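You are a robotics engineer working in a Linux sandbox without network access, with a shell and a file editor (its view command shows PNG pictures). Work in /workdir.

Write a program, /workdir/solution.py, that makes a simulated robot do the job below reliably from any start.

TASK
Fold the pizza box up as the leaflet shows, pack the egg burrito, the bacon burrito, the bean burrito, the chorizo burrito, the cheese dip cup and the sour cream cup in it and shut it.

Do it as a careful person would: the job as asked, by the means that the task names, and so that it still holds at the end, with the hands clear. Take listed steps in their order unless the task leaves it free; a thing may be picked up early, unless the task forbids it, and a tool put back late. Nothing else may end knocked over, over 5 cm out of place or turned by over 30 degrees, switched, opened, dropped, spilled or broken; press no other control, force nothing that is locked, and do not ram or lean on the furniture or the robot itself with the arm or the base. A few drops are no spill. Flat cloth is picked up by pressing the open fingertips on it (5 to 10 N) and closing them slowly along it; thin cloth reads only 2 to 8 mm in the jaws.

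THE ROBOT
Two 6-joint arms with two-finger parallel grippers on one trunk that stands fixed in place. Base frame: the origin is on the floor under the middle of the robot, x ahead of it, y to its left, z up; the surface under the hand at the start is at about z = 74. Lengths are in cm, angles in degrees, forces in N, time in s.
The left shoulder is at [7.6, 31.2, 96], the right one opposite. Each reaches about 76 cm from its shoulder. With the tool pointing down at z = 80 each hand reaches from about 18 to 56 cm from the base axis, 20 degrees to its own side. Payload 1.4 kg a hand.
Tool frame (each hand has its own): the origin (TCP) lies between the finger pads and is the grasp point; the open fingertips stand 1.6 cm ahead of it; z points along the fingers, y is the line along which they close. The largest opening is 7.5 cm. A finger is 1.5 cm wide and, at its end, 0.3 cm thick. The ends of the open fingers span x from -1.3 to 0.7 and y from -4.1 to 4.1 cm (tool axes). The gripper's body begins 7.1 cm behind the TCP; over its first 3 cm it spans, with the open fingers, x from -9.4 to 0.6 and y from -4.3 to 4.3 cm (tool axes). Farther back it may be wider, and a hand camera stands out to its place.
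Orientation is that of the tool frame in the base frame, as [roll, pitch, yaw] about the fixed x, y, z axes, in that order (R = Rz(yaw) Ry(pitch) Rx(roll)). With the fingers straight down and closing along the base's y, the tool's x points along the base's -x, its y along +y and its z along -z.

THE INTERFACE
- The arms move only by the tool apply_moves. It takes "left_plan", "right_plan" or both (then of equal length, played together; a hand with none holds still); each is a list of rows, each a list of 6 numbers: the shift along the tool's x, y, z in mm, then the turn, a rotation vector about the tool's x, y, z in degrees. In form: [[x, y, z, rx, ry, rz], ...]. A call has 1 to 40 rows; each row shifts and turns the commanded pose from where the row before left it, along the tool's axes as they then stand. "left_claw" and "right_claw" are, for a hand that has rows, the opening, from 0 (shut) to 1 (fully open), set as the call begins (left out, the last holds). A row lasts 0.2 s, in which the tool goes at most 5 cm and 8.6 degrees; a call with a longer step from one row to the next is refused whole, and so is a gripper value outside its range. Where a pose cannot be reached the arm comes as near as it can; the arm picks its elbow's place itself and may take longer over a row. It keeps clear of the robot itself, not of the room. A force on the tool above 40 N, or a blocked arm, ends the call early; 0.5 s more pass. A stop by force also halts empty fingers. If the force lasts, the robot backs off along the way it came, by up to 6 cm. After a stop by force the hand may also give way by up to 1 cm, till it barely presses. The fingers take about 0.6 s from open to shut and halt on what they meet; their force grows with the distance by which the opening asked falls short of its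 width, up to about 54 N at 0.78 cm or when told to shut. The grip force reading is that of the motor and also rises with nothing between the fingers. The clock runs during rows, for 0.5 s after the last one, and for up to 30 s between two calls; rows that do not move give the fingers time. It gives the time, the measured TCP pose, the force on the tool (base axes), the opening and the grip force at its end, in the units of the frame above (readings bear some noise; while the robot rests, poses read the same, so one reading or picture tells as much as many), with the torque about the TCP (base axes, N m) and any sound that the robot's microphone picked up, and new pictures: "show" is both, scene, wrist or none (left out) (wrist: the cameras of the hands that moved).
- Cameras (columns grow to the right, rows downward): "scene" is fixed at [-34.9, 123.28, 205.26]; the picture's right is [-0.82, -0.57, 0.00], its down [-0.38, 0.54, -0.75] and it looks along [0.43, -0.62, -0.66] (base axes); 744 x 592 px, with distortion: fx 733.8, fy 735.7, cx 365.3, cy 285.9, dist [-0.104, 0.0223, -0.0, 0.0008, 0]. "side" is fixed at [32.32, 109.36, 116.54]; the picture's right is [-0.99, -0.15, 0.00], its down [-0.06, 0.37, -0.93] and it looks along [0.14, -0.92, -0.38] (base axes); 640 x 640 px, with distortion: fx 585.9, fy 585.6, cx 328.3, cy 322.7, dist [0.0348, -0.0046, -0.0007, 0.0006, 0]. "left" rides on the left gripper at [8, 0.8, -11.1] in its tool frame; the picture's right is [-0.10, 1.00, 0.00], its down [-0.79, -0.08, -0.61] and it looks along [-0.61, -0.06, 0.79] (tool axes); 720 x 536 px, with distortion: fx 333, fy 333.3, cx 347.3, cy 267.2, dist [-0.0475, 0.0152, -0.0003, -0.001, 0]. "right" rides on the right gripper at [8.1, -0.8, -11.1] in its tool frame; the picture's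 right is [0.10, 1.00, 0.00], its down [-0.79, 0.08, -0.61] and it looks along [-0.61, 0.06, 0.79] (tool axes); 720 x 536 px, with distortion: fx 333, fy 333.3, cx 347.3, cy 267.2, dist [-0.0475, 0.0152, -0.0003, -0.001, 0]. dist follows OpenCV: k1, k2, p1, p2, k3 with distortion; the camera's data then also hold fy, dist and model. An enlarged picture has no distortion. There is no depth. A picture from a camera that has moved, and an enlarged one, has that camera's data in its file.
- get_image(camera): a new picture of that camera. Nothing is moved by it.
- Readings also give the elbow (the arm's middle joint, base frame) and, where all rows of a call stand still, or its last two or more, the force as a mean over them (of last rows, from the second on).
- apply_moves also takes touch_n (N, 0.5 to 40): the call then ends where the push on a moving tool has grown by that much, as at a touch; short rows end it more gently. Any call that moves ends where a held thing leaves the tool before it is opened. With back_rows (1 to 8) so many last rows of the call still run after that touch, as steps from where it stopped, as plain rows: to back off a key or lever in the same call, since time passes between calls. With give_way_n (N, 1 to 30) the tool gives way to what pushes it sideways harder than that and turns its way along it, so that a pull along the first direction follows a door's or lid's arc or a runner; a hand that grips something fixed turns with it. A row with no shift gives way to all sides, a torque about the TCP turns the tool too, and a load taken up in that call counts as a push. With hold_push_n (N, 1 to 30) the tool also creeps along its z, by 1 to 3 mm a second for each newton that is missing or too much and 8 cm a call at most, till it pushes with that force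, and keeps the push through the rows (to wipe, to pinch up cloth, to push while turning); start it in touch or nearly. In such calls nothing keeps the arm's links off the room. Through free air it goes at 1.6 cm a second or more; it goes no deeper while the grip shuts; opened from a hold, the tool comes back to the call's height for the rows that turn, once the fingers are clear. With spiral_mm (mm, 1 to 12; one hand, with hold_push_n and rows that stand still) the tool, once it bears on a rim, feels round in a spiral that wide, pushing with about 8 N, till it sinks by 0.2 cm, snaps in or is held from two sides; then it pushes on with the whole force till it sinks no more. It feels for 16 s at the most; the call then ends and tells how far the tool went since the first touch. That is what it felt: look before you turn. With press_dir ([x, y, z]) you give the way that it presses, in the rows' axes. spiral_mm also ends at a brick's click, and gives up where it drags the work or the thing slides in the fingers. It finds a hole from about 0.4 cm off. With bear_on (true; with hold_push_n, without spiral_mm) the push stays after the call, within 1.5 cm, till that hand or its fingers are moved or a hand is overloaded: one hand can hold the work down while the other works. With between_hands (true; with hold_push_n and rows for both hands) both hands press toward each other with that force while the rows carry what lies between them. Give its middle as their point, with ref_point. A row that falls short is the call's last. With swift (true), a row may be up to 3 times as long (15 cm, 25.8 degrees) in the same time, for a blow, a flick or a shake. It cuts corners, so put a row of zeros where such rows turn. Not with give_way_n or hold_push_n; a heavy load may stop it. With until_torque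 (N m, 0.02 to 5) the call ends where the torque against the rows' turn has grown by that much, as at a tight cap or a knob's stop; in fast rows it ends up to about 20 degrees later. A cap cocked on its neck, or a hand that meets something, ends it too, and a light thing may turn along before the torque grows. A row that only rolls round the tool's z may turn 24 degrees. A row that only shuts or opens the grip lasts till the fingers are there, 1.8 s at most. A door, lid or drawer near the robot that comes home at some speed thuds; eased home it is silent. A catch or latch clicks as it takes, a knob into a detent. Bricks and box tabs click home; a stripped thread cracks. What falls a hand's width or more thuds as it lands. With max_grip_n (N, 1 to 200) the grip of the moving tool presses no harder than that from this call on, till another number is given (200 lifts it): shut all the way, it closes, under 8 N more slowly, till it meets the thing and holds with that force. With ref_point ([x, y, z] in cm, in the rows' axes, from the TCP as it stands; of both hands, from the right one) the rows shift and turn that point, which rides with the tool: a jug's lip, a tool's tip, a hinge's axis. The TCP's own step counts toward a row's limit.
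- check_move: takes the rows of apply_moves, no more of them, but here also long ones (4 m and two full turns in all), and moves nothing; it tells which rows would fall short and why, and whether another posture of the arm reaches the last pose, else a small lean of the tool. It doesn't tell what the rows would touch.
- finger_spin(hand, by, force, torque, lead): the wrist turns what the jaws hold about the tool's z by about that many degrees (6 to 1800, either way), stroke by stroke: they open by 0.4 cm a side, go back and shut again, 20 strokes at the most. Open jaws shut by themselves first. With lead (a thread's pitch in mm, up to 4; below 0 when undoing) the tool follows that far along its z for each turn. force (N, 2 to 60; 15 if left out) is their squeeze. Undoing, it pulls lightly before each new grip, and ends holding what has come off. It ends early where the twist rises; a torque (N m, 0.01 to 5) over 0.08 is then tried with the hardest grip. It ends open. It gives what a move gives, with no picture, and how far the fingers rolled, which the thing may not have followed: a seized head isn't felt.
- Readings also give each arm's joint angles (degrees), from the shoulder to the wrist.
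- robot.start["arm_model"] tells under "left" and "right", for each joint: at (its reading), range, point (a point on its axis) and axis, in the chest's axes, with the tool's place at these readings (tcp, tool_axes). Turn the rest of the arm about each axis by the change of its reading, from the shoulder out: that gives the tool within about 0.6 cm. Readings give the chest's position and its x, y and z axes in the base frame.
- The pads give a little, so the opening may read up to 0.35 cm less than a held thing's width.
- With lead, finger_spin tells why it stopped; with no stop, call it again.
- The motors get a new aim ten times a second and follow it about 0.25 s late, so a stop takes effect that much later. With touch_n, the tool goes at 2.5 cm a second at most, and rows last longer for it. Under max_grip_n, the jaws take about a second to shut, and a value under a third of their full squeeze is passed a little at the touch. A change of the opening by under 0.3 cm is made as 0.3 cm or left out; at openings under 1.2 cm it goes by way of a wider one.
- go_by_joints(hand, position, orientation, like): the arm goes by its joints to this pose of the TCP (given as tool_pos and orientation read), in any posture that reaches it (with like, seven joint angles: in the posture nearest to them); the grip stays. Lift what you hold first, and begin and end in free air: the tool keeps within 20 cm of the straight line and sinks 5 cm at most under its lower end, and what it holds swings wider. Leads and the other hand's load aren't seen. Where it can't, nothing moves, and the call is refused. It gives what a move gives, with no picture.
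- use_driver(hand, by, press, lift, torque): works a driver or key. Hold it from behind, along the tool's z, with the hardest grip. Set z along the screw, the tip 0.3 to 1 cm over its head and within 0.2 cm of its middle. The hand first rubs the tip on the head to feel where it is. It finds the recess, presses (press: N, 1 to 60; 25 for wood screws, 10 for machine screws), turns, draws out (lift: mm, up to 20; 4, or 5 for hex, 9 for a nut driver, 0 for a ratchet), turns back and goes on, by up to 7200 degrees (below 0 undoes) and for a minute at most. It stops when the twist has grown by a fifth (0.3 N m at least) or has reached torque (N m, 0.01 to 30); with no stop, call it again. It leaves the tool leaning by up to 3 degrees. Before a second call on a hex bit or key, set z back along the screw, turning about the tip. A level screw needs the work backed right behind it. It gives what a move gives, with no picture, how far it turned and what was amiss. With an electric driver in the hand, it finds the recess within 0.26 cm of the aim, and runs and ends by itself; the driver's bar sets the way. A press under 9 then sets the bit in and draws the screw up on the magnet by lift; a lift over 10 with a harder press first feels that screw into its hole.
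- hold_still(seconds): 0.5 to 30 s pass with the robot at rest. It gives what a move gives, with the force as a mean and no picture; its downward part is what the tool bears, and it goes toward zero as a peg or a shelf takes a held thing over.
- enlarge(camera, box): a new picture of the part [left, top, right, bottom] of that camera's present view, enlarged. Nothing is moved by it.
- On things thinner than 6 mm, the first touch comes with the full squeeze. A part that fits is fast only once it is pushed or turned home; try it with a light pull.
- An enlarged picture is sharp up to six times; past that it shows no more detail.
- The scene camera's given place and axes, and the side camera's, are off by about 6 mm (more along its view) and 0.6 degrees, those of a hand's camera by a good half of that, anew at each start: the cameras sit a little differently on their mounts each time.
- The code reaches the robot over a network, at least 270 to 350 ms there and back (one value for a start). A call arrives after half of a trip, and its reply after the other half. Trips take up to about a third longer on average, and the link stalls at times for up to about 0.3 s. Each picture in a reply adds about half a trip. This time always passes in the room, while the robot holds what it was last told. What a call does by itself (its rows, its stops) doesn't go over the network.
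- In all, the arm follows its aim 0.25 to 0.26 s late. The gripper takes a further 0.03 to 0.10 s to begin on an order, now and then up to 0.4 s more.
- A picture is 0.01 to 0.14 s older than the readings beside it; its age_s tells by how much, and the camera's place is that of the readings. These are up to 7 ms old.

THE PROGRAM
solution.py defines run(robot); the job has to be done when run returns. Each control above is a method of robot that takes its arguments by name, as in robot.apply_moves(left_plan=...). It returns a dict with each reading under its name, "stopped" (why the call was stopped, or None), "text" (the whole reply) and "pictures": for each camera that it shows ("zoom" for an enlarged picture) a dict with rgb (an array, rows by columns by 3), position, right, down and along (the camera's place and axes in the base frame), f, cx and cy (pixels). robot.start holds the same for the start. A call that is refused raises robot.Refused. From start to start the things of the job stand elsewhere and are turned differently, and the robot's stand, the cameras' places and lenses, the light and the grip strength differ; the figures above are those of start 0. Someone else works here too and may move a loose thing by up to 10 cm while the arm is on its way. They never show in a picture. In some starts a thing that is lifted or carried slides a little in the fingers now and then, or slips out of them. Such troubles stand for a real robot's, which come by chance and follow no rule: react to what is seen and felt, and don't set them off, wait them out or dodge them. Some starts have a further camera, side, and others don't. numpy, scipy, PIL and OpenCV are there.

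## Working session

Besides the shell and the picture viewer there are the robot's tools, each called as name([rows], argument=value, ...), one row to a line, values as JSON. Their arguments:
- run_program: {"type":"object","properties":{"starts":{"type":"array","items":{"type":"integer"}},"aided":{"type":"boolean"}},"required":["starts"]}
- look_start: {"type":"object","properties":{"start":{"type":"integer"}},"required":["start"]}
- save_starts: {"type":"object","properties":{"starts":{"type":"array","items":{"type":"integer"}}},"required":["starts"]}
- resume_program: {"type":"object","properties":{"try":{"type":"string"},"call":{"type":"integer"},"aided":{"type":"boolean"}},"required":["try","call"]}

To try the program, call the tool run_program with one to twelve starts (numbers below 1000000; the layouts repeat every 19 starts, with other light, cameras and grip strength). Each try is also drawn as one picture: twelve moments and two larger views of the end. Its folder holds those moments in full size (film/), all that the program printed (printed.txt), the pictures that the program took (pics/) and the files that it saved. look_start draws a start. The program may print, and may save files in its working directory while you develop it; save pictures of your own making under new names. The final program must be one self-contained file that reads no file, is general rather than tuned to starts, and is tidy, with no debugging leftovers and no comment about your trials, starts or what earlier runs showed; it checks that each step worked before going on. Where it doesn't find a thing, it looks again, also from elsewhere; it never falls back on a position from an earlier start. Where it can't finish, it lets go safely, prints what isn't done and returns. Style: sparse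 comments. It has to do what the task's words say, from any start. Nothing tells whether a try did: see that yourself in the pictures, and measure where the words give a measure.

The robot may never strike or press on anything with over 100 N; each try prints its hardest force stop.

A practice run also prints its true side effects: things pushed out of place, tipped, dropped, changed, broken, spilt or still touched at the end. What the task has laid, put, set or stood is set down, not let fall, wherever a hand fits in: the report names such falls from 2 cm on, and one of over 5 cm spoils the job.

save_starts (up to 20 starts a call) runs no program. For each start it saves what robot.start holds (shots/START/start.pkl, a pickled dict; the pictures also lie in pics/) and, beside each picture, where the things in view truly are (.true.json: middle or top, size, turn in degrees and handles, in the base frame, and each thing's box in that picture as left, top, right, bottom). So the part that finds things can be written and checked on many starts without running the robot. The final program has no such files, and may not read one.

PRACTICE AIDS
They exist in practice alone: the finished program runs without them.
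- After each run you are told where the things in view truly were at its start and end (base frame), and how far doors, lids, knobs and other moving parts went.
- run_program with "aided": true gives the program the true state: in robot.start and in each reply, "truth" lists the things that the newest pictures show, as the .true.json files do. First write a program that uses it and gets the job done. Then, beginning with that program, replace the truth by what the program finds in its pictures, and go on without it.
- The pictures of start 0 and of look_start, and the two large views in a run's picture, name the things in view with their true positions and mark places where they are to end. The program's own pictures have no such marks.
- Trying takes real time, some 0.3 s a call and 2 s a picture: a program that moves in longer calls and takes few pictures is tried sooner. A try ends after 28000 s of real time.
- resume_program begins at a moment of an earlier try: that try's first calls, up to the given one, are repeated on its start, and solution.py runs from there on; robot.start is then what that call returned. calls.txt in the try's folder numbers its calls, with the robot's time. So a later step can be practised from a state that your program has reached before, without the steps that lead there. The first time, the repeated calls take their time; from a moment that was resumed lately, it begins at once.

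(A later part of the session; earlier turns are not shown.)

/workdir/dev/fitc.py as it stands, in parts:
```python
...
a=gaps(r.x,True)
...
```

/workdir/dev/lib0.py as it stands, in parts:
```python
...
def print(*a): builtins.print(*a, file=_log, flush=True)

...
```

```bash
cd /workdir; cat dev/ops.py
```

```text
from lib0 import *
Z=74.0; ZOOM=[]
def low(h,p,R):
    c,r=balls(h,p,R); return (c[2:,2]-r[2:]).min()-Z
def margin(h,p,R,F=(0,0,0),at=None):
    pc,Rc=loaded(h,p,R,np.asarray(F,float),at)
    return min(ik(h,p,R)[1],ik(h,pc,Rc)[1],5*min(bar(h,p,R),bar(h,pc,Rc)),10*low(h,p,R)+10)
def park(b,h):
    sg=1 if h=='left' else -1; p,R=b.meas(h)
    travel(b,h,np.array([30,42.*sg,95]),Rz(az_of(h,[30,42*sg]))@DOWN)
def easy(h,p,R,m=3,shift=9):
    """the pose, leaning outward as far as the arm needs"""
    A=Rz(az_of(h,p))
    for a in range(0,61,3):
        Q=A@Ry(-a)@A.T@R; o=p+[min(shift,max(0,3-bar(h,p,Q))),0,0]
        if ik(h,o,Q)[1]>m: return o,Q
    return p,R
def rise(h,p,R,z):
    return [easy(h,p+up*dz,R,shift=max(0,dz-5)*.4) for dz in np.linspace(0,z-p[2],int((z-p[2])/3)+2)[1:]] if z>p[2] else []
def travel(b,h,p1,R1,z=88,**kw):
    """up, over by joint interpolation, down"""
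    A=[b.cmd[h]]+rise(h,*b.cmd[h],z); Cc=rise(h,p1,R1,z)[::-1]+[(p1,R1)]
    qa,qc=ik(h,*A[-1])[0],ik(h,*Cc[0])[0]
    n=int(max(np.abs(qa-qc).max()/7,np.linalg.norm(A[-1][0]-Cc[0][0])/4))+1
    b.go(**{h:A[1:]+[(*easy(h,*fk(h,qa+(qc-qa)*i/n)[:2],m=0),1) for i in range(1,n)]+Cc},**kw)
def bearable(h,p,R,F,at):
    """the command for as much of F as the arm can bear here, and that share"""
    q=ik(h,p,R)[0]
    for k in np.arange(1,-.01,-.05):
        pc,Rc=loaded(h,p,R,np.asarray(F,float)*k,at); qc,m=ik(h,pc,Rc)
        if np.linalg.norm(pc-p)<12 and m>1 and bar(h,pc,Rc)>.3 and np.abs(qc-q)[3:].max()<10: break
    return pc,Rc,k
def plan_crease(H0,d,hands,span=(-7,-3.5,0,3.5,7),rmax=45):
    ax=np.cross(d,up); o=[]
    for h in hands:
        for s in span:
            H=H0+ax*s
            for sg in (1,-1):
                for lam in range(-30,31,5):
                    R0=frame(-up,y=sg*d)@Ry(lam); m=99; k=1
                    for rho,w,ins,N in ((-12,6.4,-1.6,0),(-3,5.85,.3,25),(18,5.5,0,24),(rmax,5.2,0,9),(0,0,0,8),(45,0,0,5)):
                        R=rotv(ax*rho)@R0; P=H-d*ins; p=P-R@[0,-sg*w/2,1.6]
                        m=min(m,margin(h,p,R))
                        if m>0: k=min(k,bearable(h,p,R,-up*N,P)[2])
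                    o.append((float(round(min(m,6)+k*20*(m>0)-abs(lam)*.05-abs(s)*.1,1)),h,s,sg,lam,round(m),float(round(k,2))))
    o.sort(reverse=True); print('plan',o[0]); return o[0][:5]
def crease(b,H0,d,L,hands,N=25,rmax=45,then=None,**kw):
    ax=np.cross(d,up); _,h,s,sg,lam=plan_crease(H0,d,hands,rmax=rmax,**kw); H=H0+ax*s
    C=h[0]+'c'; R0=frame(-up,y=sg*d)@Ry(lam); cx=-.3-np.sign(lam)*.7
    def pose(P,w,rho,N,share=1,n=None,Fin=0):
        R=rotv(ax*rho)@R0; p=P-R@[cx,-sg*w/2,1.6]
        o=bearable(h,p,R,-up*N-d*Fin,P+R@[0,sg*w/2*(1-share),0])[:2]; return (*o,n) if n else o
    def width(): return b.last[h+'_gripper_width']
    def inner(z=None):
        p,R=b.meas(h); P=p+R@[cx,-sg*width()/2,1.6]
        return P if z is None else np.array([*P[:2],z[2]])
    def roll(): return np.degrees(np.arcsin(sg*b.meas(h)[1][2,1]))
    def look(): b.pic(h); b.angles()
    def go(*way,c=None,**k): b.go(**{h:list(way)},**({} if c is None else {C:c/7.5}),**k)
    w=L+.9; r0=-12; P=H+d*(L+1.1-w)+up*1.3
    travel(b,h,*pose(P+up*1.2,w,r0,0),**{C:w/7.5},max_grip_n=200)
    e=P+up*1.2-inner(); e[2]=0; P0=P+e*.7
    go(pose(P0-up*1.,w,r0,0,n=6),pose(P0-up*.5,w,r0,3,0,2),tag='touch')
    P=inner(); P0=P.copy(); f=2.5
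    for i in range(4):
        go(pose(P0-d*1.8,w,r0,3,0,6 if i==0 else 3,f),tag='slide'); moved=(P0-inner())@d
        if moved>1.5: break
        f+=min(1.2,(2.-moved)*1.2)
    look()
    P=inner(); lo=None; r0=-6; P=P-up*np.radians(6)*w
    for i in range(12):
        go(pose(P,w,r0,N,0,8 if i==0 else 1,2),tag='press'); tq=sg*(b.meas(h)[1].T@b.last[h+'_wrist_torque'])[0]
        print('   level',round(r0,1),round(roll()-r0,1),round(tq,2))
        if tq>-.1 and lo is not None: break
        if tq<-.3: lo=r0
        st=-2. if lo is None else 1.2 if tq<-.55 else .5
        r0+=st; P=P-up*np.radians(st)*w/2
    r0-=max(0,tq-.1)
    go(pose(P,w-.2,r0,N,0,4,2),c=0,max_grip_n=7,tag='nip')
    P=inner(P); w=width()
    go(pose(P,w,r0,N,.1,3,3),pose(P+d*.2,w-.2,r0+3,N,1,5,4),pose(P+d*(w-L),L,r0+27,N-1,1,8,3),c=0,max_grip_n=15,tag='lift'); look()
    rho=27
    for it in range(5):
        P=inner(P); w=6.2 if it else 7.2
        go(pose(P,w,r0+rho,14,1,2,-1),pose(P,w,r0-2,20,1,rho//7+1),c=w,max_grip_n=200,tag='back')
        go(pose(P,5.4,r0,23,1,3),c=0,max_grip_n=16 if it==0 else 24,tag='close'); look()
        if width()<1.5: break
        if width()>5.6: P=inner(P); go(pose(P+d*.4,5.3,r0,23,1,3,1),c=5.0,max_grip_n=200,tag='seat')
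        P=inner(P); w=width()+.25; rho=rmax
        go(pose(P,w,r0+18,21,1,5),pose(P,w,r0+rmax,14,1,7,-1),c=0,max_grip_n=18 if it==0 else 24,tag='up'); look()
        if b.last[h+'_gripper_force']<4: print('MISSED'); p,R=b.meas(h); go((p,R,5),*rise(h,p,R,82)); look(); return None
        if width()<3.9: break
    P=inner(P)
    go(pose(P,0,r0+rmax,12,1,4),c=0,max_grip_n=40,tag='pinch'); look(); P=inner(P)
    go(pose(P,0,r0+49,5,1,4),tag='over'); look()
    go(pose(P,0,r0,0,1,8),tag='ease')
    if then:
        b.pic(h); W,B=b.box(); c,yaw=then; T=Rz(yaw)@B.T; p,R=b.cmd[h]
        go((np.array([*c,74])+T@(p-W(0,0,0))+up*.4,T@R),v=1.5,w=3,tag='carry')
    p,R=b.cmd[h]; go((p,R,2),*rise(h,p,R,84),c=5.5,tag='off'); look()
    return h

def tcp(P,R,off=(0,0,1.6)): return np.asarray(P,float)-R@np.asarray(off,float),R
def other(h): return 'left' if h=='right' else 'right'
def stances(h,P,tilts=(0,12,24,36),rolls=(0,45,-45,90,-90)):
    return [(t,lean(az_of(h,P),t,r)) for t in tilts for r in rolls]
def press(b,h,spots,N,avoid):
    """hold the card down at one of the spots, clear of the other hand's poses"""
    o=[]
    for i,P in enumerate(spots):
        for az in range(0,360,45):
            for t in (0,12,24):
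                for r in range(0,360,45):
                    if t==0 and az: continue
                    R=lean(az,t,r); p,_=tcp(P,R); m=margin(h,p,R)
                    if m<3: continue
                    pc,Rc,k=bearable(h,p,R,-up*N,P)
                    g=min(gap(*((x,a) if h=='left' else (a,x))) for a in avoid for x in ((p,R),(pc,Rc)))
                    o.append((min(m,10)*.3+min(g,8)+k*15-t*.05-i*.3,i,R,m,g,k))
    sc,i,R,m,g,k=max(o,key=lambda t:t[0]); P=spots[i]; print('press',i,round(m),round(g,1),round(k,2))
    travel(b,h,*tcp(P+up*1.5,R),**{h[0]+'c':0},max_grip_n=200)
    b.go(**{h:[(*tcp(P-up*.7,R),4),(*bearable(h,*tcp(P,R),-up*N,P)[:2],6)]},tag='hold')
def release(b,h):
    p,R=b.meas(h); b.go(**{h:[(p,R,4),*rise(h,p,R,84)]},tag='release')
def ear_path(b,h,su,sv,top=142):
    W,B=b.box(); H=W(su*10.9,sv*10.3,4.); e=B[:,1]*sv; o=[]
    for sg,r in ((1,3.6),(-1,4.1)):
        for t in (0,6,12,18):
            T=rotv(-B[:,1]*t*np.sign(B[:,0]@(H-[6,30 if h=='left' else -30,0]))); way=[]
            for th in np.linspace(0,top,15):
                Q=Rz(th*su*sv); way.append((H+Q@e*r,T@Q@frame(-up,x=-sg*e)))
            o.append((min(8,*(margin(h,*x) for x in way))-t*.15+sg*.2,sg,t,way))
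    m,sg,t,way=max(o,key=lambda x:x[0]); print('ear',h,su,sv,round(m,1),sg,t)
    return way
def ear(b,h,su,sv,top=142):
    way=ear_path(b,h,su,sv,top); C=h[0]+'c'; W,B=b.box(); p,R=way[0]
    travel(b,h,p+B[:,0]*su*.6,R,z=84,**{C:.6},max_grip_n=200); b.pic(h)
    b.go(**{h:[(p,R,3)],C:0},max_grip_n=25,tag='pinch'); b.pic(h); b.angles()
    b.go(**{h:way},tag='ear'); b.pic(h); b.angles()
    b.go(**{h:way[:7:-1]},tag='back'); p,R=way[8]
    b.go(**{h:[(p,R,2),*rise(h,p,R,84)],C:.35},max_grip_n=200,tag='out'); b.pic(h); b.angles()

def pair(h,x,a): return gap(*((x,a) if h=='left' else (a,x)))
def grip_wall(b,h,spots,avoid,N=12):
    """pinch an upright wall at one of the spots (point on the wall, outward normal, how far out it leans there)"""
    o=[]
    for i,(P,n,out) in enumerate(spots):
        for sg in (1,-1):
            for lam in range(-35,36,7):
                R=frame(-up,y=sg*n)@Ry(lam); m=min(margin(h,P,R),margin(h,P+up*4,R))
                if m<2: continue
                pc,Rc,k=bearable(h,P,R,-up*N,P)
                g=min([9]+[pair(h,x,a) for a in avoid for x in ((P,R),(pc,Rc))])
                o.append((min(m,10)*.3+min(g,6)+k*10-abs(lam)*.05-i*.3,i,R,m,g,k,sg,lam))
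    sc,i,R,m,g,k,sg,lam=max(o,key=lambda t:t[0]); P,n,out=spots[i]; print('grip',i,round(m),round(g,1),round(k,2),sg,lam); C=h[0]+'c'
    travel(b,h,P+n*out+up*4.5,R,**{C:.6},max_grip_n=200)
    b.go(**{h:[(P+n*out,R,4)]}); b.pic(h)
    b.go(**{h:[(P,R,6)],C:0},max_grip_n=45,tag='grip')
    return P,R
def bear(h,P,R,N=12,n=5): return (*bearable(h,P,R,-up*N,P)[:2],n)
def front_plan(b,h):
    W,B=b.box(); v=B[:,1]; ax=B[:,0]
    def dirn(a): return -v*np.cos(np.radians(a))+up*np.sin(np.radians(a))
    H=W(0,-10.65,.15)
    def grip(phi,psi): return H+dirn(phi)*5.8+dirn(psi)*3.9
    path=[(38,60),(50,66),(60,73),(70,82),(80,92),(90,102),(96,110)]
    def Rof(psi,sg,l): return rotv(ax*(90-psi))@frame(-up,y=v*sg)@Ry(l)
    sg,l=max(((sg,l) for sg in (1,-1) for l in (-20,-10,0,10,20)),key=lambda c:min(8,*(margin(h,*tcp(H+dirn(f)*r,Rof(45,*c),(0,-c[0]*3.5,1.6))) for f,r in ((5,13),(40,8),(90,4))))-abs(c[1])*.1)
    return H,dirn,grip,path,(lambda s:Rof(s,sg,l)),sg
def front_up(b,h):
    W,B=b.box(); v=B[:,1]; C=h[0]+'c'; g=other(h)
    H,dirn,grip,path,Rof,sg=front_plan(b,h)
    G,RG=grip_wall(b,g,[(W(su*10.6,vv,3.3),B[:,0]*su,.6) for vv in (5,8) for su in (-1,1)],[(W(0,-9,4),Rof(90)),(W(0,-7,10),Rof(90))])
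    b.pic('scene'); b.angles()
    R=Rof(45); P=H-v*13.4+up*2.3; off=(-.3,-sg*3.5,1.6)
    travel(b,h,*tcp(P,R,off),**{C:7/7.5},max_grip_n=200)
    b.go(**{g:[(G+up*6,RG,6)]},tag='tilt'); b.pic(h); b.pic('side'); b.angles()
    b.go(**{h:[tip(h,P+v*3.6,R,v*1.5,6,off)]},tag='slide'); b.pic(h)
    b.go(**{g:[(G,RG,6),bear(g,G,RG)]},tag='down'); b.pic(h); b.pic('side'); b.angles()
    for fs in (((20,9.5,1,2.5),(30,8.8,.7,3),(40,8,.5,3.5)),((55,7.3,0,4),(70,6.9,0,4.5),(82,6.7,0,4.5),(91,6.7,0,4.5))):
        b.go(**{h:[tip(h,H+dirn(f)*r,R,-dirn(f)*c+dirn(f+90)*t,4,off) for f,r,c,t in fs]},tag='lift'); b.pic(h); b.pic('side'); b.angles()
    p=b.cmd[h][0]
    b.go(**{h:[(p-v*7-up*.5,R,6),easy(h,p-v*11+up*4,R)]},tag='off'); b.pic(h); b.angles()
    if b.truth['pizza box front wall']['now']<30: raise RuntimeError('front')
    return G,RG
def upright(b,g,G,RG,a=12,N=12):
    W,B=b.box(); su=np.sign((G-W(0,0))@B[:,0]); T=rotv(-B[:,1]*su*a); O=G-up*3.2
    b.go(**{g:[bear(g,O+T@(G-O),T@RG,N)]},tag='upright')
def front_over(b,h,G,RG):
    W,B=b.box(); v=B[:,1]; ax=B[:,0]; C=h[0]+'c'; g=other(h); su=np.sign((G-W(0,0))@ax)
    def at(y,z): return W(0,-10.65+y,z)
    def arc(a,r=4.6): return at(.3+r*np.sin(np.radians(a)),5.8+r*np.cos(np.radians(a)))
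    def nrm(a): return v*np.cos(np.radians(a))-up*np.sin(np.radians(a))
    def Rof(t,sg,l): return rotv(ax*t)@frame(-up,y=v*sg)@Ry(l)
    sg,l=max(((sg,l) for sg in (1,-1) for l in (-20,-10,0,10,20)),key=lambda c:min(8,*(margin(h,at(y,z),Rof(t,*c)) for y,z,t in ((-12,9,15),(2,9,15),(0,3,0))))-abs(c[1])*.1)
    def pose(P,F,t=15,w=6.6,n=3): return tip(h,P,Rof(t,sg,l),F,n,off=(0,sg*w/2,1.6))
    def look(): b.pic(h); b.pic('side'); b.angles()
    travel(b,h,*pose(at(-9,7.5),(0,0,0))[:2],z=90,**{C:6.6/7.5})
    b.go(**{h:[pose(at(-6,9),v*1),pose(at(-3,10),v*2),pose(arc(-8),v*3)]},tag='stop'); look()
    upright(b,g,G,RG)
    b.go(**{h:[pose(arc(a),nrm(a)*4.5) for a in (15,35,55,75)]},tag='over'); look()
    p,R=b.meas(g); b.go(**{g:[(p,R,4)]}); b.go(**{g:[(p,R,2),*rise(g,p,R,85)],g[0]+'c':.45},max_grip_n=200,tag='leave'); look()
    G,RG=grip_wall(b,g,[(W(-su*10.6,vv,3.3),-B[:,0]*su,.8) for vv in (5,8)],[(at(0,3),Rof(0,sg,l)),b.meas(h)]); look()
    upright(b,g,G,RG); look()
    for part,w in (((90,105),6.6),((120,135),5.8),((150,),4.5)):
        b.go(**{h:[pose(arc(a),nrm(a)*5,15-(a-90)*.15,w) for a in part],C:w/7.5},tag='over'); look()
    R=Rof(0,sg,l)
    b.go(**{h:[(at(.35,3.4),R,8)],C:0},max_grip_n=40,tag='squeeze'); look()
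    b.go(**{h:[(*loaded(h,at(.35,3.4),R,-up*10),6)]},tag='down'); look()
    b.go(**{h:[(at(.35,3.4),R,3),(at(.35,10),R,5)],C:.6},max_grip_n=200,tag='off'); look()
def flat_path(b,h,su,vv=-6):
    W,B=b.box(); d=-B[:,0]*su; o=[]
    pts=[(-3.6,4.2,0,0),(-1.5,4.2,.5,0),(.6,4.3,2,0),(2.4,3.8,3,-2),(3.6,2.6,2,-4),(4.1,1.4,1,-5),(4.2,.5,0,-7)]
    for az in range(0,360,45):
        for t in (0,10,20):
            for r in range(0,360,45):
                if t==0 and az: continue
                R=lean(az,t,r); P=[W(su*10.15,vv,z)+d*y for y,z,*_ in pts]
                m=min(margin(h,*tcp(x,R)) for x in (P[0],P[-1])); g=min(pair(h,tcp(x,R),b.meas(other(h))) for x in (P[0],P[3],P[-1]))
                o.append((min(m,10)*.3+min(g,6)+R[:,2]@d*4+abs(R[:,0]@d)-t*.03,R,P))
    sc,R,P=max(o,key=lambda t:t[0])
    return [tip(h,x,R,d*fy+up*fz,3) for x,(_,_,fy,fz) in zip(P,pts)]
def flatten(b,h,su,wait=0):
    way=flat_path(b,h,su)
    travel(b,h,*way[0][:2],z=85,**{h[0]+'c':0})
    b.go(**{h:way[1:]},tag='flat'); b.pic(h); b.angles()
    if wait: b.r.hold_still(seconds=wait)
    b.go(**{h:[(*x[:2],1) for x in way[-2::-1]]},tag='back'); b.pic(h); b.angles()
def seat_plan(b,h):
    W,B=b.box(); g=other(h); v=B[:,1]; ax=B[:,0]; o=[]
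    for su in (1,-1):
      for ur,ul in ((5,-6),(7.5,-6),(7.5,-8)):
        for sg in (1,-1):
          for l in (-30,-15,0,15,30):
            R=frame(-up,y=v*sg)@Ry(l); p=W(su*ur,-10.3,3.); m=margin(h,p,R)
            if m<2: continue
            for sx in (1,-1):
              for t in (0,12,24,36):
                for t2 in (0,15,30):
                  Q=rotv(-ax*t2)@rotv(-v*su*t)@frame(-up,x=v*sx); P=W(su*ul,-10.1,5.9); q,_=tcp(P,Q,(-.3,0,1.6)); m2=margin(g,q,Q)
                  if m2<2: continue
                  qc,Qc,k=bearable(g,q,Q,-up*22,P); gp=min(pair(h,(p,R),x) for x in ((q,Q),(qc,Qc)))
                  o.append((min(m,m2,8)*.3+3*min(gp,1.5)+k*10-abs(l)*.03-t*.04-t2*.05+ul*.1,p,R,P,Q,(su,ur,ul,sg,l,sx,t,t2,round(gp,1),k)))
    r=max(o,key=lambda t:t[0]); print('seat',r[-1]); return r[1:5]

def hold_front(b,h,u=0):
    W,B=b.box()
    return grip_wall(b,h,[(W(u,-10.3,3.6),-B[:,1],0)],[])
def shift(b,h,G,RG,c,yaw):
    W,B=b.box(); T=Rz(yaw)@B.T; G1=np.array([*c,74])+T@(G-W(0,0)); R1=T@RG
    b.go(**{h:[(G+up*.3,RG,2),(G1+up*.3,R1)]},v=1.5,w=2.5,tag='shift')
    b.go(**{h:[bear(h,G1,R1,10)]}); b.pic('scene'); b.pic(h); b.angles()
    return G1,R1
def back_ear(b,h,su,wend):
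    W,B=b.box(); u=B[:,0]*su; v=B[:,1]; H=W(su*10.15,10.3,2.6); C=h[0]+'c'; w=6.2
    def pos(a): a=np.radians(a); return H+4.2*(v*np.cos(a)-u*np.sin(a))+.8*(u*np.cos(a)+v*np.sin(a))+u*w/2
    def m(a): a=np.radians(a); return u*np.cos(a)+v*np.sin(a)
    Rs=[rotv(-v*t)@frame(-up,x=v*sx) for t in (-14,-7,0,7,14,21) for sx in (-1,1)]
    R=max(Rs,key=lambda R:min(8,*(min(margin(h,*tcp(pos(a),R)),2*pair(h,tcp(pos(a),R),b.meas(other(h)))) for a in (-15,90,130)))+R[2,2]*-20-R[:,0]@v*.5)
    print('ear',su,np.round(R[:,0]@v),np.round(R[:,2],2))
    def look(): b.pic(h); b.angles(1)
    travel(b,h,*tcp(pos(-15),R),z=84,**{C:w/7.5},max_grip_n=200)
    b.go(**{h:[tip(h,pos(a),R,-m(a)*1.5,2) for a in range(0,136,15)]},tag='sweep'); look()
    P=H-v*3.2-u*(wend/2-.15)
    b.go(**{h:[(*tcp(P,R),4),(*tcp(P,R),3)],C:wend/7.5},tag='squeeze'); look()
    b.go(**{h:[(*tcp(P,R),2)],C:3/7.5}); b.go(**{h:rise(h,*tcp(P,R),84)},tag='out'); look()

def tilt_up(b,h,su,end=92):
    """tip the tray about its back crease"""
    W,B=b.box(); u=B[:,0]; O=W(0,10.66,.15); P=W(su*10.15,6.,3.4); o=[]; C=h[0]+'c'
    def at(R,a): T=rotv(-u*a); return O+T@(P-O),T@R
    for sg in (1,-1):
        for t in (15,25,35,45,55):
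            R=rotv(u*t)@frame(-up,y=u*sg); o.append((min(10,*(margin(h,*at(R,a)) for a in (0,45,end))),t,sg,R))
    m,t,sg,R=max(o,key=lambda x:x[0]-abs(x[1]-45)*.01); print('tilt',m,t,sg)
    def look(): b.pic('side'); b.pic(h); b.angles(1)
    travel(b,h,P+up*5,R,**{C:.5},max_grip_n=200)
    b.go(**{h:[(P,R,4)]}); b.go(**{h:[(P,R,5)],C:0},tag='grip')
    for seq in ((10,20,30),(45,60),(75,end)):
        b.go(**{h:[(*loaded(h,*at(R,a),-up*8,O+u*su*10),4) for a in seq]},tag='tilt'); look()
    b.go(**{h:[(*at(R,a),3) for a in (75,60,45,30,15,0)]},tag='back'); look()
    b.go(**{h:[(P,R,3)],C:.5}); b.go(**{h:rise(h,P,R,85)}); look()
```

```bash
cd /workdir; cat solution.py; cat dev/dry.py; cat dev/lg.sh; cat dev/mont.py; cat dev/top.py; cat dev/rect.py
```

```text
import sys; sys.path.insert(0,'/workdir/dev')
from ops import *
def run(robot):
    FROM.append('059'); b=Bot(robot); b.pic('scene'); W,B=b.box(); h='right'
    p,R=b.meas(h); b.go(right=[(p,R,3)]); b.go(right=[(p,R,3)],rc=.5,max_grip_n=200); b.go(right=[(p,R,1)]+rise(h,p,R,84))
    av=[tcp(W(u,7,2.6),frame(-up,x=-B[:,1])) for u in (-10,0,10)]
    press(b,h,[W(0,-10.2,5.8)],14,av)
    back_ear(b,'left',-1,1.9)
    back_ear(b,'left',1,.5)
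    release(b,h); park(b,h)
    tilt_up(b,'left',-1)
import sys,pickle,json,glob,os,runpy,numpy as np
from scipy.spatial.transform import Rotation as Rot
os.makedirs('/tmp/dry',exist_ok=True); os.chdir('/tmp/dry')
n=sys.argv[1]
class Mock:
    Refused=Exception
    def __init__(s):
        s.start=pickle.load(open(f'/workdir/shots/{n}/start.pkl','rb')); T={}; s.c={}; s.k=0
        for f in glob.glob(f'/workdir/shots/{n}/pics/*.true.json'):
            j=json.load(open(f)); j=j['things'] if isinstance(j,dict) and 'things' in j else j
            for t in j: T[t['name']]=t
        for k in ['left side','right side','left front ear','right front ear','left back ear','right back ear','front wall','wall top','inner wall','back wall','lid','left lid wing','right lid wing','lid flap']: T['pizza box '+k]=dict(name='pizza box '+k,now=90)
        if len(sys.argv)>2: x,y,a=map(float,sys.argv[2:5]); T['pizza box'].update(centre=[x,y,74.1],yaw=a)
        s.start['truth']=list(T.values()); s.r=dict(s.start); s.r['left_wrist_torque']=s.r['right_wrist_torque']=[0,0,0]; s.r['left_gripper_force']=s.r['right_gripper_force']=10; s.r['text']=''; s.r['stopped']=None
    def apply_moves(s,**k):
        s.r=dict(s.r)
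        for h in('left','right'):
            p,R=s.c.get(h) or (np.array(s.r[h+'_tool_pos']),Rot.from_euler('xyz',s.r[h+'_orientation'],degrees=True).as_matrix())
            for r in k.get(h+'_plan',[]):
                assert np.linalg.norm(r[:3])<=50 and np.linalg.norm(r[3:])<=8.6,('step',h,r)
                p=p+R@np.array(r[:3])/10; R=R@Rot.from_rotvec(r[3:],degrees=True).as_matrix()
            s.c[h]=(p,R)
            if h+'_plan' not in k: continue
            for o,pn,Rn in sys.modules['lib0'].NOM[::-1]:
                if np.linalg.norm(o-p)<.02: p,R=pn.copy(),Rn; break
            p=p+[0,0,max(0,74.2-(p+1.6*R[:,2])[2])]
            s.r[h+'_tool_pos']=list(p); s.r[h+'_orientation']=list(Rot.from_matrix(R).as_euler('xyz',degrees=True))
            s.k+=1; s.r[h+'_wrist_torque']=R@[(-1)**s.k*.8,0,0]
            if h+'_claw' in k: s.r[h+'_gripper_width']=k[h+'_claw']*7.5 or (5.3 if k.get('max_grip_n',99)<20 else 0)
        return s.r
    def get_image(s,camera): return dict(s.r,pictures={camera:s.start['pictures'].get(camera,s.start['pictures']['scene'])})
    def enlarge(s,camera,box): return dict(s.r,pictures={'zoom':None})
    def hold_still(s,seconds): return s.r
runpy.run_path('/workdir/solution.py')['run'](Mock()); print('dry ok')
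#!/bin/bash
d=$(ls -d /workdir/runs/* | tail -1); [ -n "$1" ] && d=$(ls -d /workdir/runs/$1* | tail -1)
echo $d; sed 's/ err=[^]]*]//; s/\[ */[/g; s/  */ /g' $d/log.txt | cut -c1-170
import sys,cv2,numpy as np,glob
# usage: mont.py run cols width names...
run=sys.argv[1]; cols=int(sys.argv[2]); W=int(sys.argv[3])
d=glob.glob(f'/workdir/runs/{run}_*')[0]
fs=[]
for n in sys.argv[4:]:
    fs+=sorted(glob.glob(f'{d}/pics/{n}*.png')) or sorted(glob.glob(f'{d}/{n}*.png')) or sorted(glob.glob(f'{d}/{n}*.jpg'))
H=int(W*0.77); ims=[]
for f in fs:
    im=cv2.imread(f); s=min(W/im.shape[1],H/im.shape[0]); im=cv2.resize(im,None,fx=s,fy=s,interpolation=cv2.INTER_AREA)
    c=np.zeros((H,W,3),np.uint8); c[:im.shape[0],:im.shape[1]]=im[:H,:W]
    cv2.putText(c,f.split('/')[-1][:-4],(4,16),0,0.55,(0,0,255),2); ims.append(c)
while len(ims)%cols: ims.append(ims[0]*0)
cv2.imwrite('/tmp/a.png',np.vstack([np.hstack(ims[i:i+cols]) for i in range(0,len(ims),cols)]))
import numpy as np,cv2,pickle
def project(c,P):
    d=P-c['position']; z=d@c['along']; x=d@c['right']/z; y=d@c['down']/z
    k=c.get('dist',np.zeros(5)); r2=x*x+y*y; g=1+k[0]*r2+k[1]*r2*r2
    xd=x*g+2*k[2]*x*y+k[3]*(r2+2*x*x); yd=y*g+k[2]*(r2+2*y*y)+2*k[3]*x*y
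    return np.stack([c['cx']+c['f']*xd,c['cy']+c.get('fy',c['f'])*yd],-1),z
def topview(c,x0=0,x1=100,y0=-75,y1=75,s=3.2,z=74.1):
    X,Y=np.meshgrid(np.arange(x1,x0,-1/s),np.arange(y1,y0,-1/s),indexing='ij')
    uv,d=project(c,np.stack([X,Y,X*0+z],-1)); uv[d<1]=-9
    return cv2.remap(c['rgb'],uv[...,0].astype('f4'),uv[...,1].astype('f4'),cv2.INTER_LINEAR)
if __name__=='__main__':
    ims=[]
    for i in range(19):
        S=pickle.load(open(f'/workdir/shots/{i}/start.pkl','rb'))
        im=topview(S['pictures']['scene'])[...,::-1].copy()
        for x in range(0,101,20): cv2.line(im,(0,int((100-x)*3.2)),(480,int((100-x)*3.2)),(255,100,0),1)
        for y in range(-60,61,20): cv2.line(im,(int((75-y)*3.2),0),(int((75-y)*3.2),320),(255,100,0),1)
        cv2.putText(im,str(i),(5,25),0,.9,(0,0,255),2); ims.append(im)
    ims.append(im*0)
    cv2.imwrite('/tmp/a.png',np.vstack([np.hstack(ims[r*4:r*4+4]) for r in range(5)]))
import sys,pickle,json,glob,numpy as np,cv2
sys.path.insert(0,'/workdir/dev')
from top import project
def truth(n):
    T={}
    for f in glob.glob(f'/workdir/shots/{n}/pics/*.true.json'):
        j=json.load(open(f)); j=j['things'] if isinstance(j,dict) and 'things' in j else j
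        for t in j: T[t['name']]=t
    return T
def rect(c,cen,yaw,u0,u1,v0,v1,s,z=74.28):
    U,V=np.meshgrid(np.arange(u0,u1,1/s),np.arange(v1,v0,-1/s)); a=np.radians(yaw)
    P=np.stack([cen[0]+U*np.cos(a)-V*np.sin(a),cen[1]+U*np.sin(a)+V*np.cos(a),U*0+z],-1)
    uv,d=project(c,P); uv[d<1]=-9
    return cv2.remap(c['rgb'],uv[...,0].astype('f4'),uv[...,1].astype('f4'),cv2.INTER_CUBIC)
```

View /workdir/start0/pics/000_scene.png

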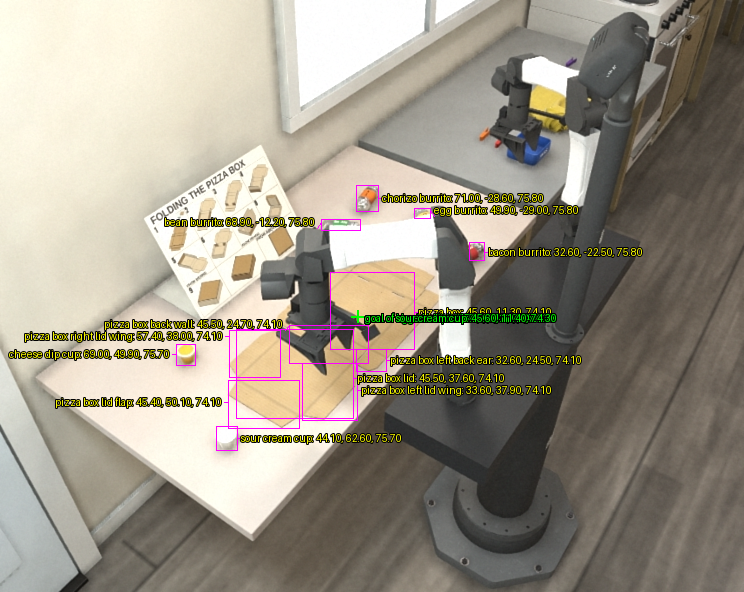

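```bash
cd /workdir; dev/lg.sh 059; ls runs/059*/pics runs/059*/film; cat runs/059*/solution.py; cat runs/058*/solution.py; cat runs/057*/solution.py
```

```text
/workdir/runs/059_start10
resumed [array([-0.2, 0. , 0.5]), array([0.2, 0. , 0.3])]
grip 0 36 9 1.0 -1 0
#2 r p=[38.5 -11.6 81.9] F=[0.7 -0.9 0.7] w=4.52 g=0.1
#3 r p=[38.4 -11.6 77.3] F=[0.9 -1. 1.2] w=4.52 g=0.1
#5 grip r p=[38.4 -11.6 77.3] F=[0.9 -0.8 1.6] w=0.88 g=39.1
#6 shift r p=[39.1 -13. 77.4] F=[1.2 -1.1 2.2] w=0.88 g=39.3
#7 r p=[39. -13. 77.1] F=[0.8 -1.1 -7.8] w=0.88 g=39.8
 wt=89 iw=92 fw=90 rfe=90 ls=89 rs=89 [39.4, -2.8, 74.1] 1.0 0
ear -1 1.0 [0. 0. -1.]
 gap 2.5 arms 12.5 at #10 row 21 [array([26., 11., 84.])]
 gap 1.9 arms 12.5 at #10 row 22 [array([26., 11., 83.])]
 gap 1.3 arms 12.3 at #10 row 23 [array([25., 11., 81.])]
 gap 0.8 arms 12.2 at #10 row 24 [array([25., 11., 80.])]
 gap 0.2 arms 12.2 at #10 row 25 [array([24., 11., 78.])]
#10 l p=[26.1 11.5 80.2] F=[-0.4 -0.5 -15.9] w=6.19 g=0.0
#11 sweep l p=[29.3 6.9 80.6] F=[1.5 -2.7 -13.6] w=6.15 g=0.0
 wt=89.0 iw=91.6 fw=90.4 rfe=89.9 ls=91.4 rs=89.2 lbe=105.6 [39.5, -2.8, 74.1] 1.0 0
#13 squeeze l p=[30.2 5.8 80.7] F=[0.6 -1.2 -15.2] w=2.04 g=5.7
 wt=89.0 iw=91.6 fw=90.4 rfe=89.9 ls=91.4 rs=89.2 lbe=133.7 [39.5, -2.9, 74.1] 1.0 0
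#15 l p=[30. 6.1 80.7] F=[1. -1.5 -14.7] w=3.03 g=0.2
#16 out l p=[30.3 4.4 83.8] F=[-0.7 0.2 -0.6] w=3.03 g=0.0
 wt=89.0 iw=91.6 fw=90.4 rfe=89.9 ls=91.4 rs=89.2 lbe=72.8 lfe=89.9 [39.5, -2.9, 74.1] 1.0 0
ear 1 1.0 [0.12 0. -0.99]
 TXT ['the left forearm leant on something, up to 17 N', 'stopped in row 5 (right hand): the arm was blocked; the commanded pose is now the measured one']
#18 l p=[38.3 4.1 84.2] F=[0. 0. 0.] w=6.22 g=0.2
 TXT ['the left forearm leant on something, up to 6 N']
#19 sweep l p=[48.5 5.6 78.2] F=[1.2 -1.5 -0.5] w=6.22 g=0.0
 wt=88.6 iw=92.0 fw=90.3 rfe=89.9 ls=91.4 rs=89.1 lbe=72.6 lfe=89.8 [41.8, -2.8, 74.1] -3.0 0
#21 squeeze l p=[49.4 4.9 78.3] F=[-0.6 -0.4 0. ] w=0.54 g=0.0
 wt=88.6 iw=92.0 fw=90.0 rfe=89.9 ls=91.3 rs=89.1 lbe=72.6 lfe=89.6 [41.7, -2.9, 74.1] -3.0 0
#23 l p=[49.5 4.9 78.3] F=[-0.5 -0.6 0.2] w=3.03 g=0.0
#24 out l p=[49.2 4.6 83.7] F=[0.1 -0.7 1.3] w=3.03 g=0.0
 wt=88.6 iw=92.0 fw=90.1 rfe=89.7 ls=91.3 rs=89.1 lbe=72.6 lfe=89.7 [41.5, -2.7, 74.2] -2.0 0
runs/059_start10/film:
00_341s.png
01_341s.png
02_360s.png
03_360s.png
04_371s.png
05_371s.png
06_388s.png
07_388s.png
08_413s.png
09_413s.png
10_420s.png
11_420s.png

runs/059_start10/pics:
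252_right.json
252_right.png
253_scene.json
253_scene.png
256_right.json
256_right.png
260_scene.json
260_scene.png
261_right.json
261_right.png
264_left.json
264_left.png
266_left.json
266_left.png
269_left.json
269_left.png
273_left.json
273_left.png
275_left.json
275_left.png
278_left.json
278_left.png
import sys; sys.path.insert(0,'/workdir/dev')
from ops import *
def run(robot):
    FROM.append('058'); b=Bot(robot); b.pic('scene')
    G,RG=hold_front(b,'right')
    G,RG=shift(b,'right',G,RG,(40,-3),0)
    back_ear(b,'left',-1,1.9)
    back_ear(b,'left',1,.5)
import sys; sys.path.insert(0,'/workdir/dev')
from ops import *
def run(robot):
    FROM.append('057'); b=Bot(robot); b.pic('scene'); W,B=b.box(); h='right'; g='left'; v=B[:,1]
    def look(): b.pic(h); b.angles(1)
    park(b,g)
    P=W(0,-10.0,5.8)
    Q=max((frame(-up,x=v*s) for s in (1,-1)),key=lambda Q:margin(h,*tcp(P,Q)))
    travel(b,h,*tcp(P+up*2,Q,(-.3,0,1.6)),rc=0)
    for N in (5,15,22,27,31):
        pc,Rc,k=bearable(h,*tcp(P,Q,(-.3,0,1.6)),-up*N,P)
        b.go(right=[(pc,Rc,5)],tag=f'top{N*k:.0f}'); look()
    release(b,h); look()
import sys; sys.path.insert(0,'/workdir/dev')
from ops import *
def run(robot):
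    FROM.append('050'); b=Bot(robot); b.pic('scene'); W,B=b.box(); h='right'; g='left'; v=B[:,1]
    def look(): b.pic(h); b.angles(1)
    p,R,P,Q=seat_plan(b,h)
    b.go(right=[(*b.meas(h),3)],rc=3.5/7.5,max_grip_n=200); b.go(right=[(*b.meas(h),2)])
    b.go(right=[(p+v*.9,R,10)]); look()
    b.go(right=[(p,R,8)],rc=.75/7.5,tag='light'); look()
    b.go(right=[(p,R,3)],tag='light'); look()
    b.go(left=[(*b.meas(g),4)]); b.go(left=[(*b.meas(g),2),*rise(g,*b.meas(g),88)],lc=.5,max_grip_n=200); look()
    W,B=b.box(); p,R,P,Q=seat_plan(b,h)
    travel(b,g,*tcp(P+up*3+B[:,0]*2,Q),lc=0)
    b.go(left=[tcp(P+up*1.5,Q,(-.3,0,1.6))]); b.pic(g); b.pic('side')
    for N in (3,8,14,20):
        b.go(left=[(*bearable(g,*tcp(P,Q,(-.3,0,1.6)),-up*N,P)[:2],6)],tag='top'); look()
    b.pic(g); b.pic('side')
    b.go(right=[(p,R,6)],rc=2/7.5,tag='open'); look()
    release(b,g); look()
    p,R=b.meas(h)
    b.go(right=[(p,R,3)],rc=.6,max_grip_n=200); b.go(right=rise(h,p,R,84),tag='off'); look()
```

```bash
cd /workdir; python3 -c "
import pickle,cv2,numpy as np
ims=[]
for i in range(19):
    S=pickle.load(open(f'shots/{i}/start.pkl','rb'))
    im=cv2.resize(S['pictures']['left']['rgb'],(324,241),interpolation=cv2.INTER_AREA)[...,::-1].copy()
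    cv2.putText(im,str(i),(5,25),0,.9,(0,0,255),2); ims.append(im)
ims.append(im*0)
cv2.imwrite('/tmp/a.png',np.vstack([np.hstack(ims[r*5:r*5+5]) for r in range(4)]))
print({k:(v if k!='rgb' else v.shape) for k,v in S['pictures']['left'].items()}); print(S.keys())
"; cat dev/fitc.py | head -30
```

```text
{'position': array([ 22.81,  38.62, 106.31]), 'right': array([0.0949, 0.9954, 0.0166]), 'down': array([ 0.7948, -0.0858,  0.6008]), 'along': array([ 0.5994, -0.0438, -0.7993]), 'f': 333.0, 'cx': 347.3, 'cy': 267.2, 'fy': 333.3, 'dist': array([-0.0475,  0.0152, -0.0003, -0.001 ,  0.    ]), 'model': 'radial', 'age_s': 0.125, 'rgb': (536, 720, 3)}
dict_keys(['stopped', 'text', 't', 'left_tool_pos', 'left_orientation', 'left_contact_force', 'left_wrist_torque', 'left_gripper_width', 'left_gripper_force', 'left_joint angles', 'left_elbow', 'right_tool_pos', 'right_orientation', 'right_contact_force', 'right_wrist_torque', 'right_gripper_width', 'right_gripper_force', 'right_joint angles', 'right_elbow', 'chest position', 'chest axes', 'pictures', 'arm_model'])
import sys,pickle,re,numpy as np
sys.path.insert(0,'/workdir/dev')
from lib0 import ik,fk,Rot,Rz,Ry
from scipy.optimize import least_squares
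np.set_printoptions(precision=1,suppress=True,linewidth=200)
o=pickle.load(open('/workdir/runs/025_start5/probe.pkl','rb'))
def lerp(a,b,t): return a[0]+(b[0]-a[0])*t, a[1]@Rot.from_rotvec(Rot.from_matrix(a[1].T@b[1]).as_rotvec()*t).as_matrix()
def frames(h,p,R):
    sg=1 if h=='left' else -1; q,_=ik(h,p,R); J=fk(h,q)[2]
    Rf=Rz(-sg*q[0])@Ry(q[1]+q[2]-90); Rw=Rf@Ry(q[3]); Ru=Rz(-sg*q[0])@Ry(q[1])
    return [(p,R*[1,sg,1]),(J[3][0],Rw),(J[2][0],Rf),(J[2][0],Ru)]
S=[];Bd=[]
for x in o:
    t=x[-1]; sh=[float(v) for v in re.findall(r'short by ([\d.]+) cm',t)]
    if x[0]=='pair':
        if 'body' in t: continue
        if not sh: S.append((frames('left',*x[2]),frames('right',*x[4]),1)); continue
        fr={h:1-float(m.group(1))/np.linalg.norm(b[0]-a[0]) for h,a,b in(('left',x[1],x[2]),('right',x[3],x[4])) if (m:=re.search(h+r' hand would.*?short by ([\d.]+) cm',t))}
        S.append((frames('left',*x[2]),frames('right',*x[4]),-1))
        S.append((frames('left',*lerp(x[1],x[2],fr.get('left',1))),frames('right',*lerp(x[3],x[4],fr.get('right',1))),0))
    else:
        if not sh: Bd.append((frames(x[0],*x[2]),1))
        else:
            Bd.append((frames(x[0],*x[2]),-1)); Bd.append((frames(x[0],*lerp(x[1],x[2],1-sh[0]/np.linalg.norm(x[2][0]-x[1][0]))),0))

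S=[s for s in S if s[2]]; Bd=[s for s in Bd if s[1]]
def model(v):
    L=[(0,0,y,0,v[0]) for y in(-3.8,3.8)]+[(0,x,y*v[1],-7.8,v[2]) for x in(v[3],-4.4,v[4]) for y in(-1,0,1)]+[(0,-2.5,y,-4,v[5]) for y in(-4,4)]
    L+=[(0,-4.4,0,-12,v[6]),(0,-4.4,0,-16.6,v[7]),(0,4,0,-11.5,v[8]),(0,v[9],.8,v[10],v[11])]
    L+=[(1,0,0,0,v[12]),(1,v[13],0,v[14],v[15])]+[(2,0,0,0,v[16]),(2,3,0,6,v[17])]+[(2,x,0,6,v[18]) for x in(8,12,16,20)]+[(3,0,0,z,v[19]) for z in(-5,-10,-15)]
```

View /tmp/a.png

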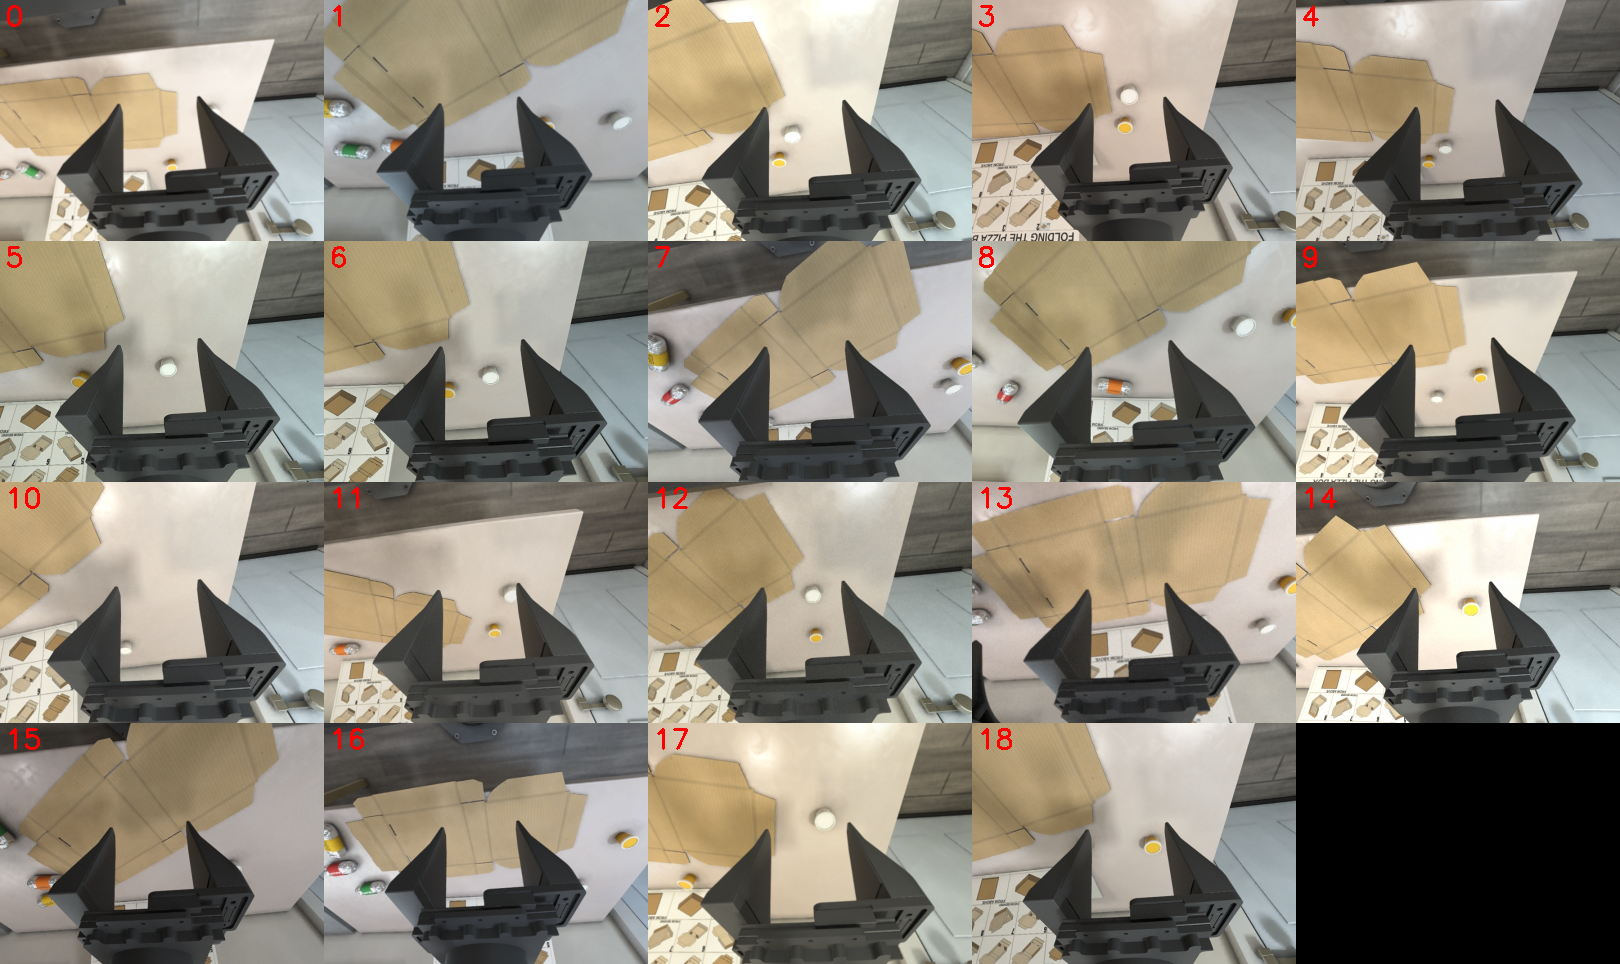

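```bash
cd /workdir; python3 dev/mont.py 059 3 600 252_right 260_scene 264_left 269_left 273_left 278_left
```

```text
(no output)
```

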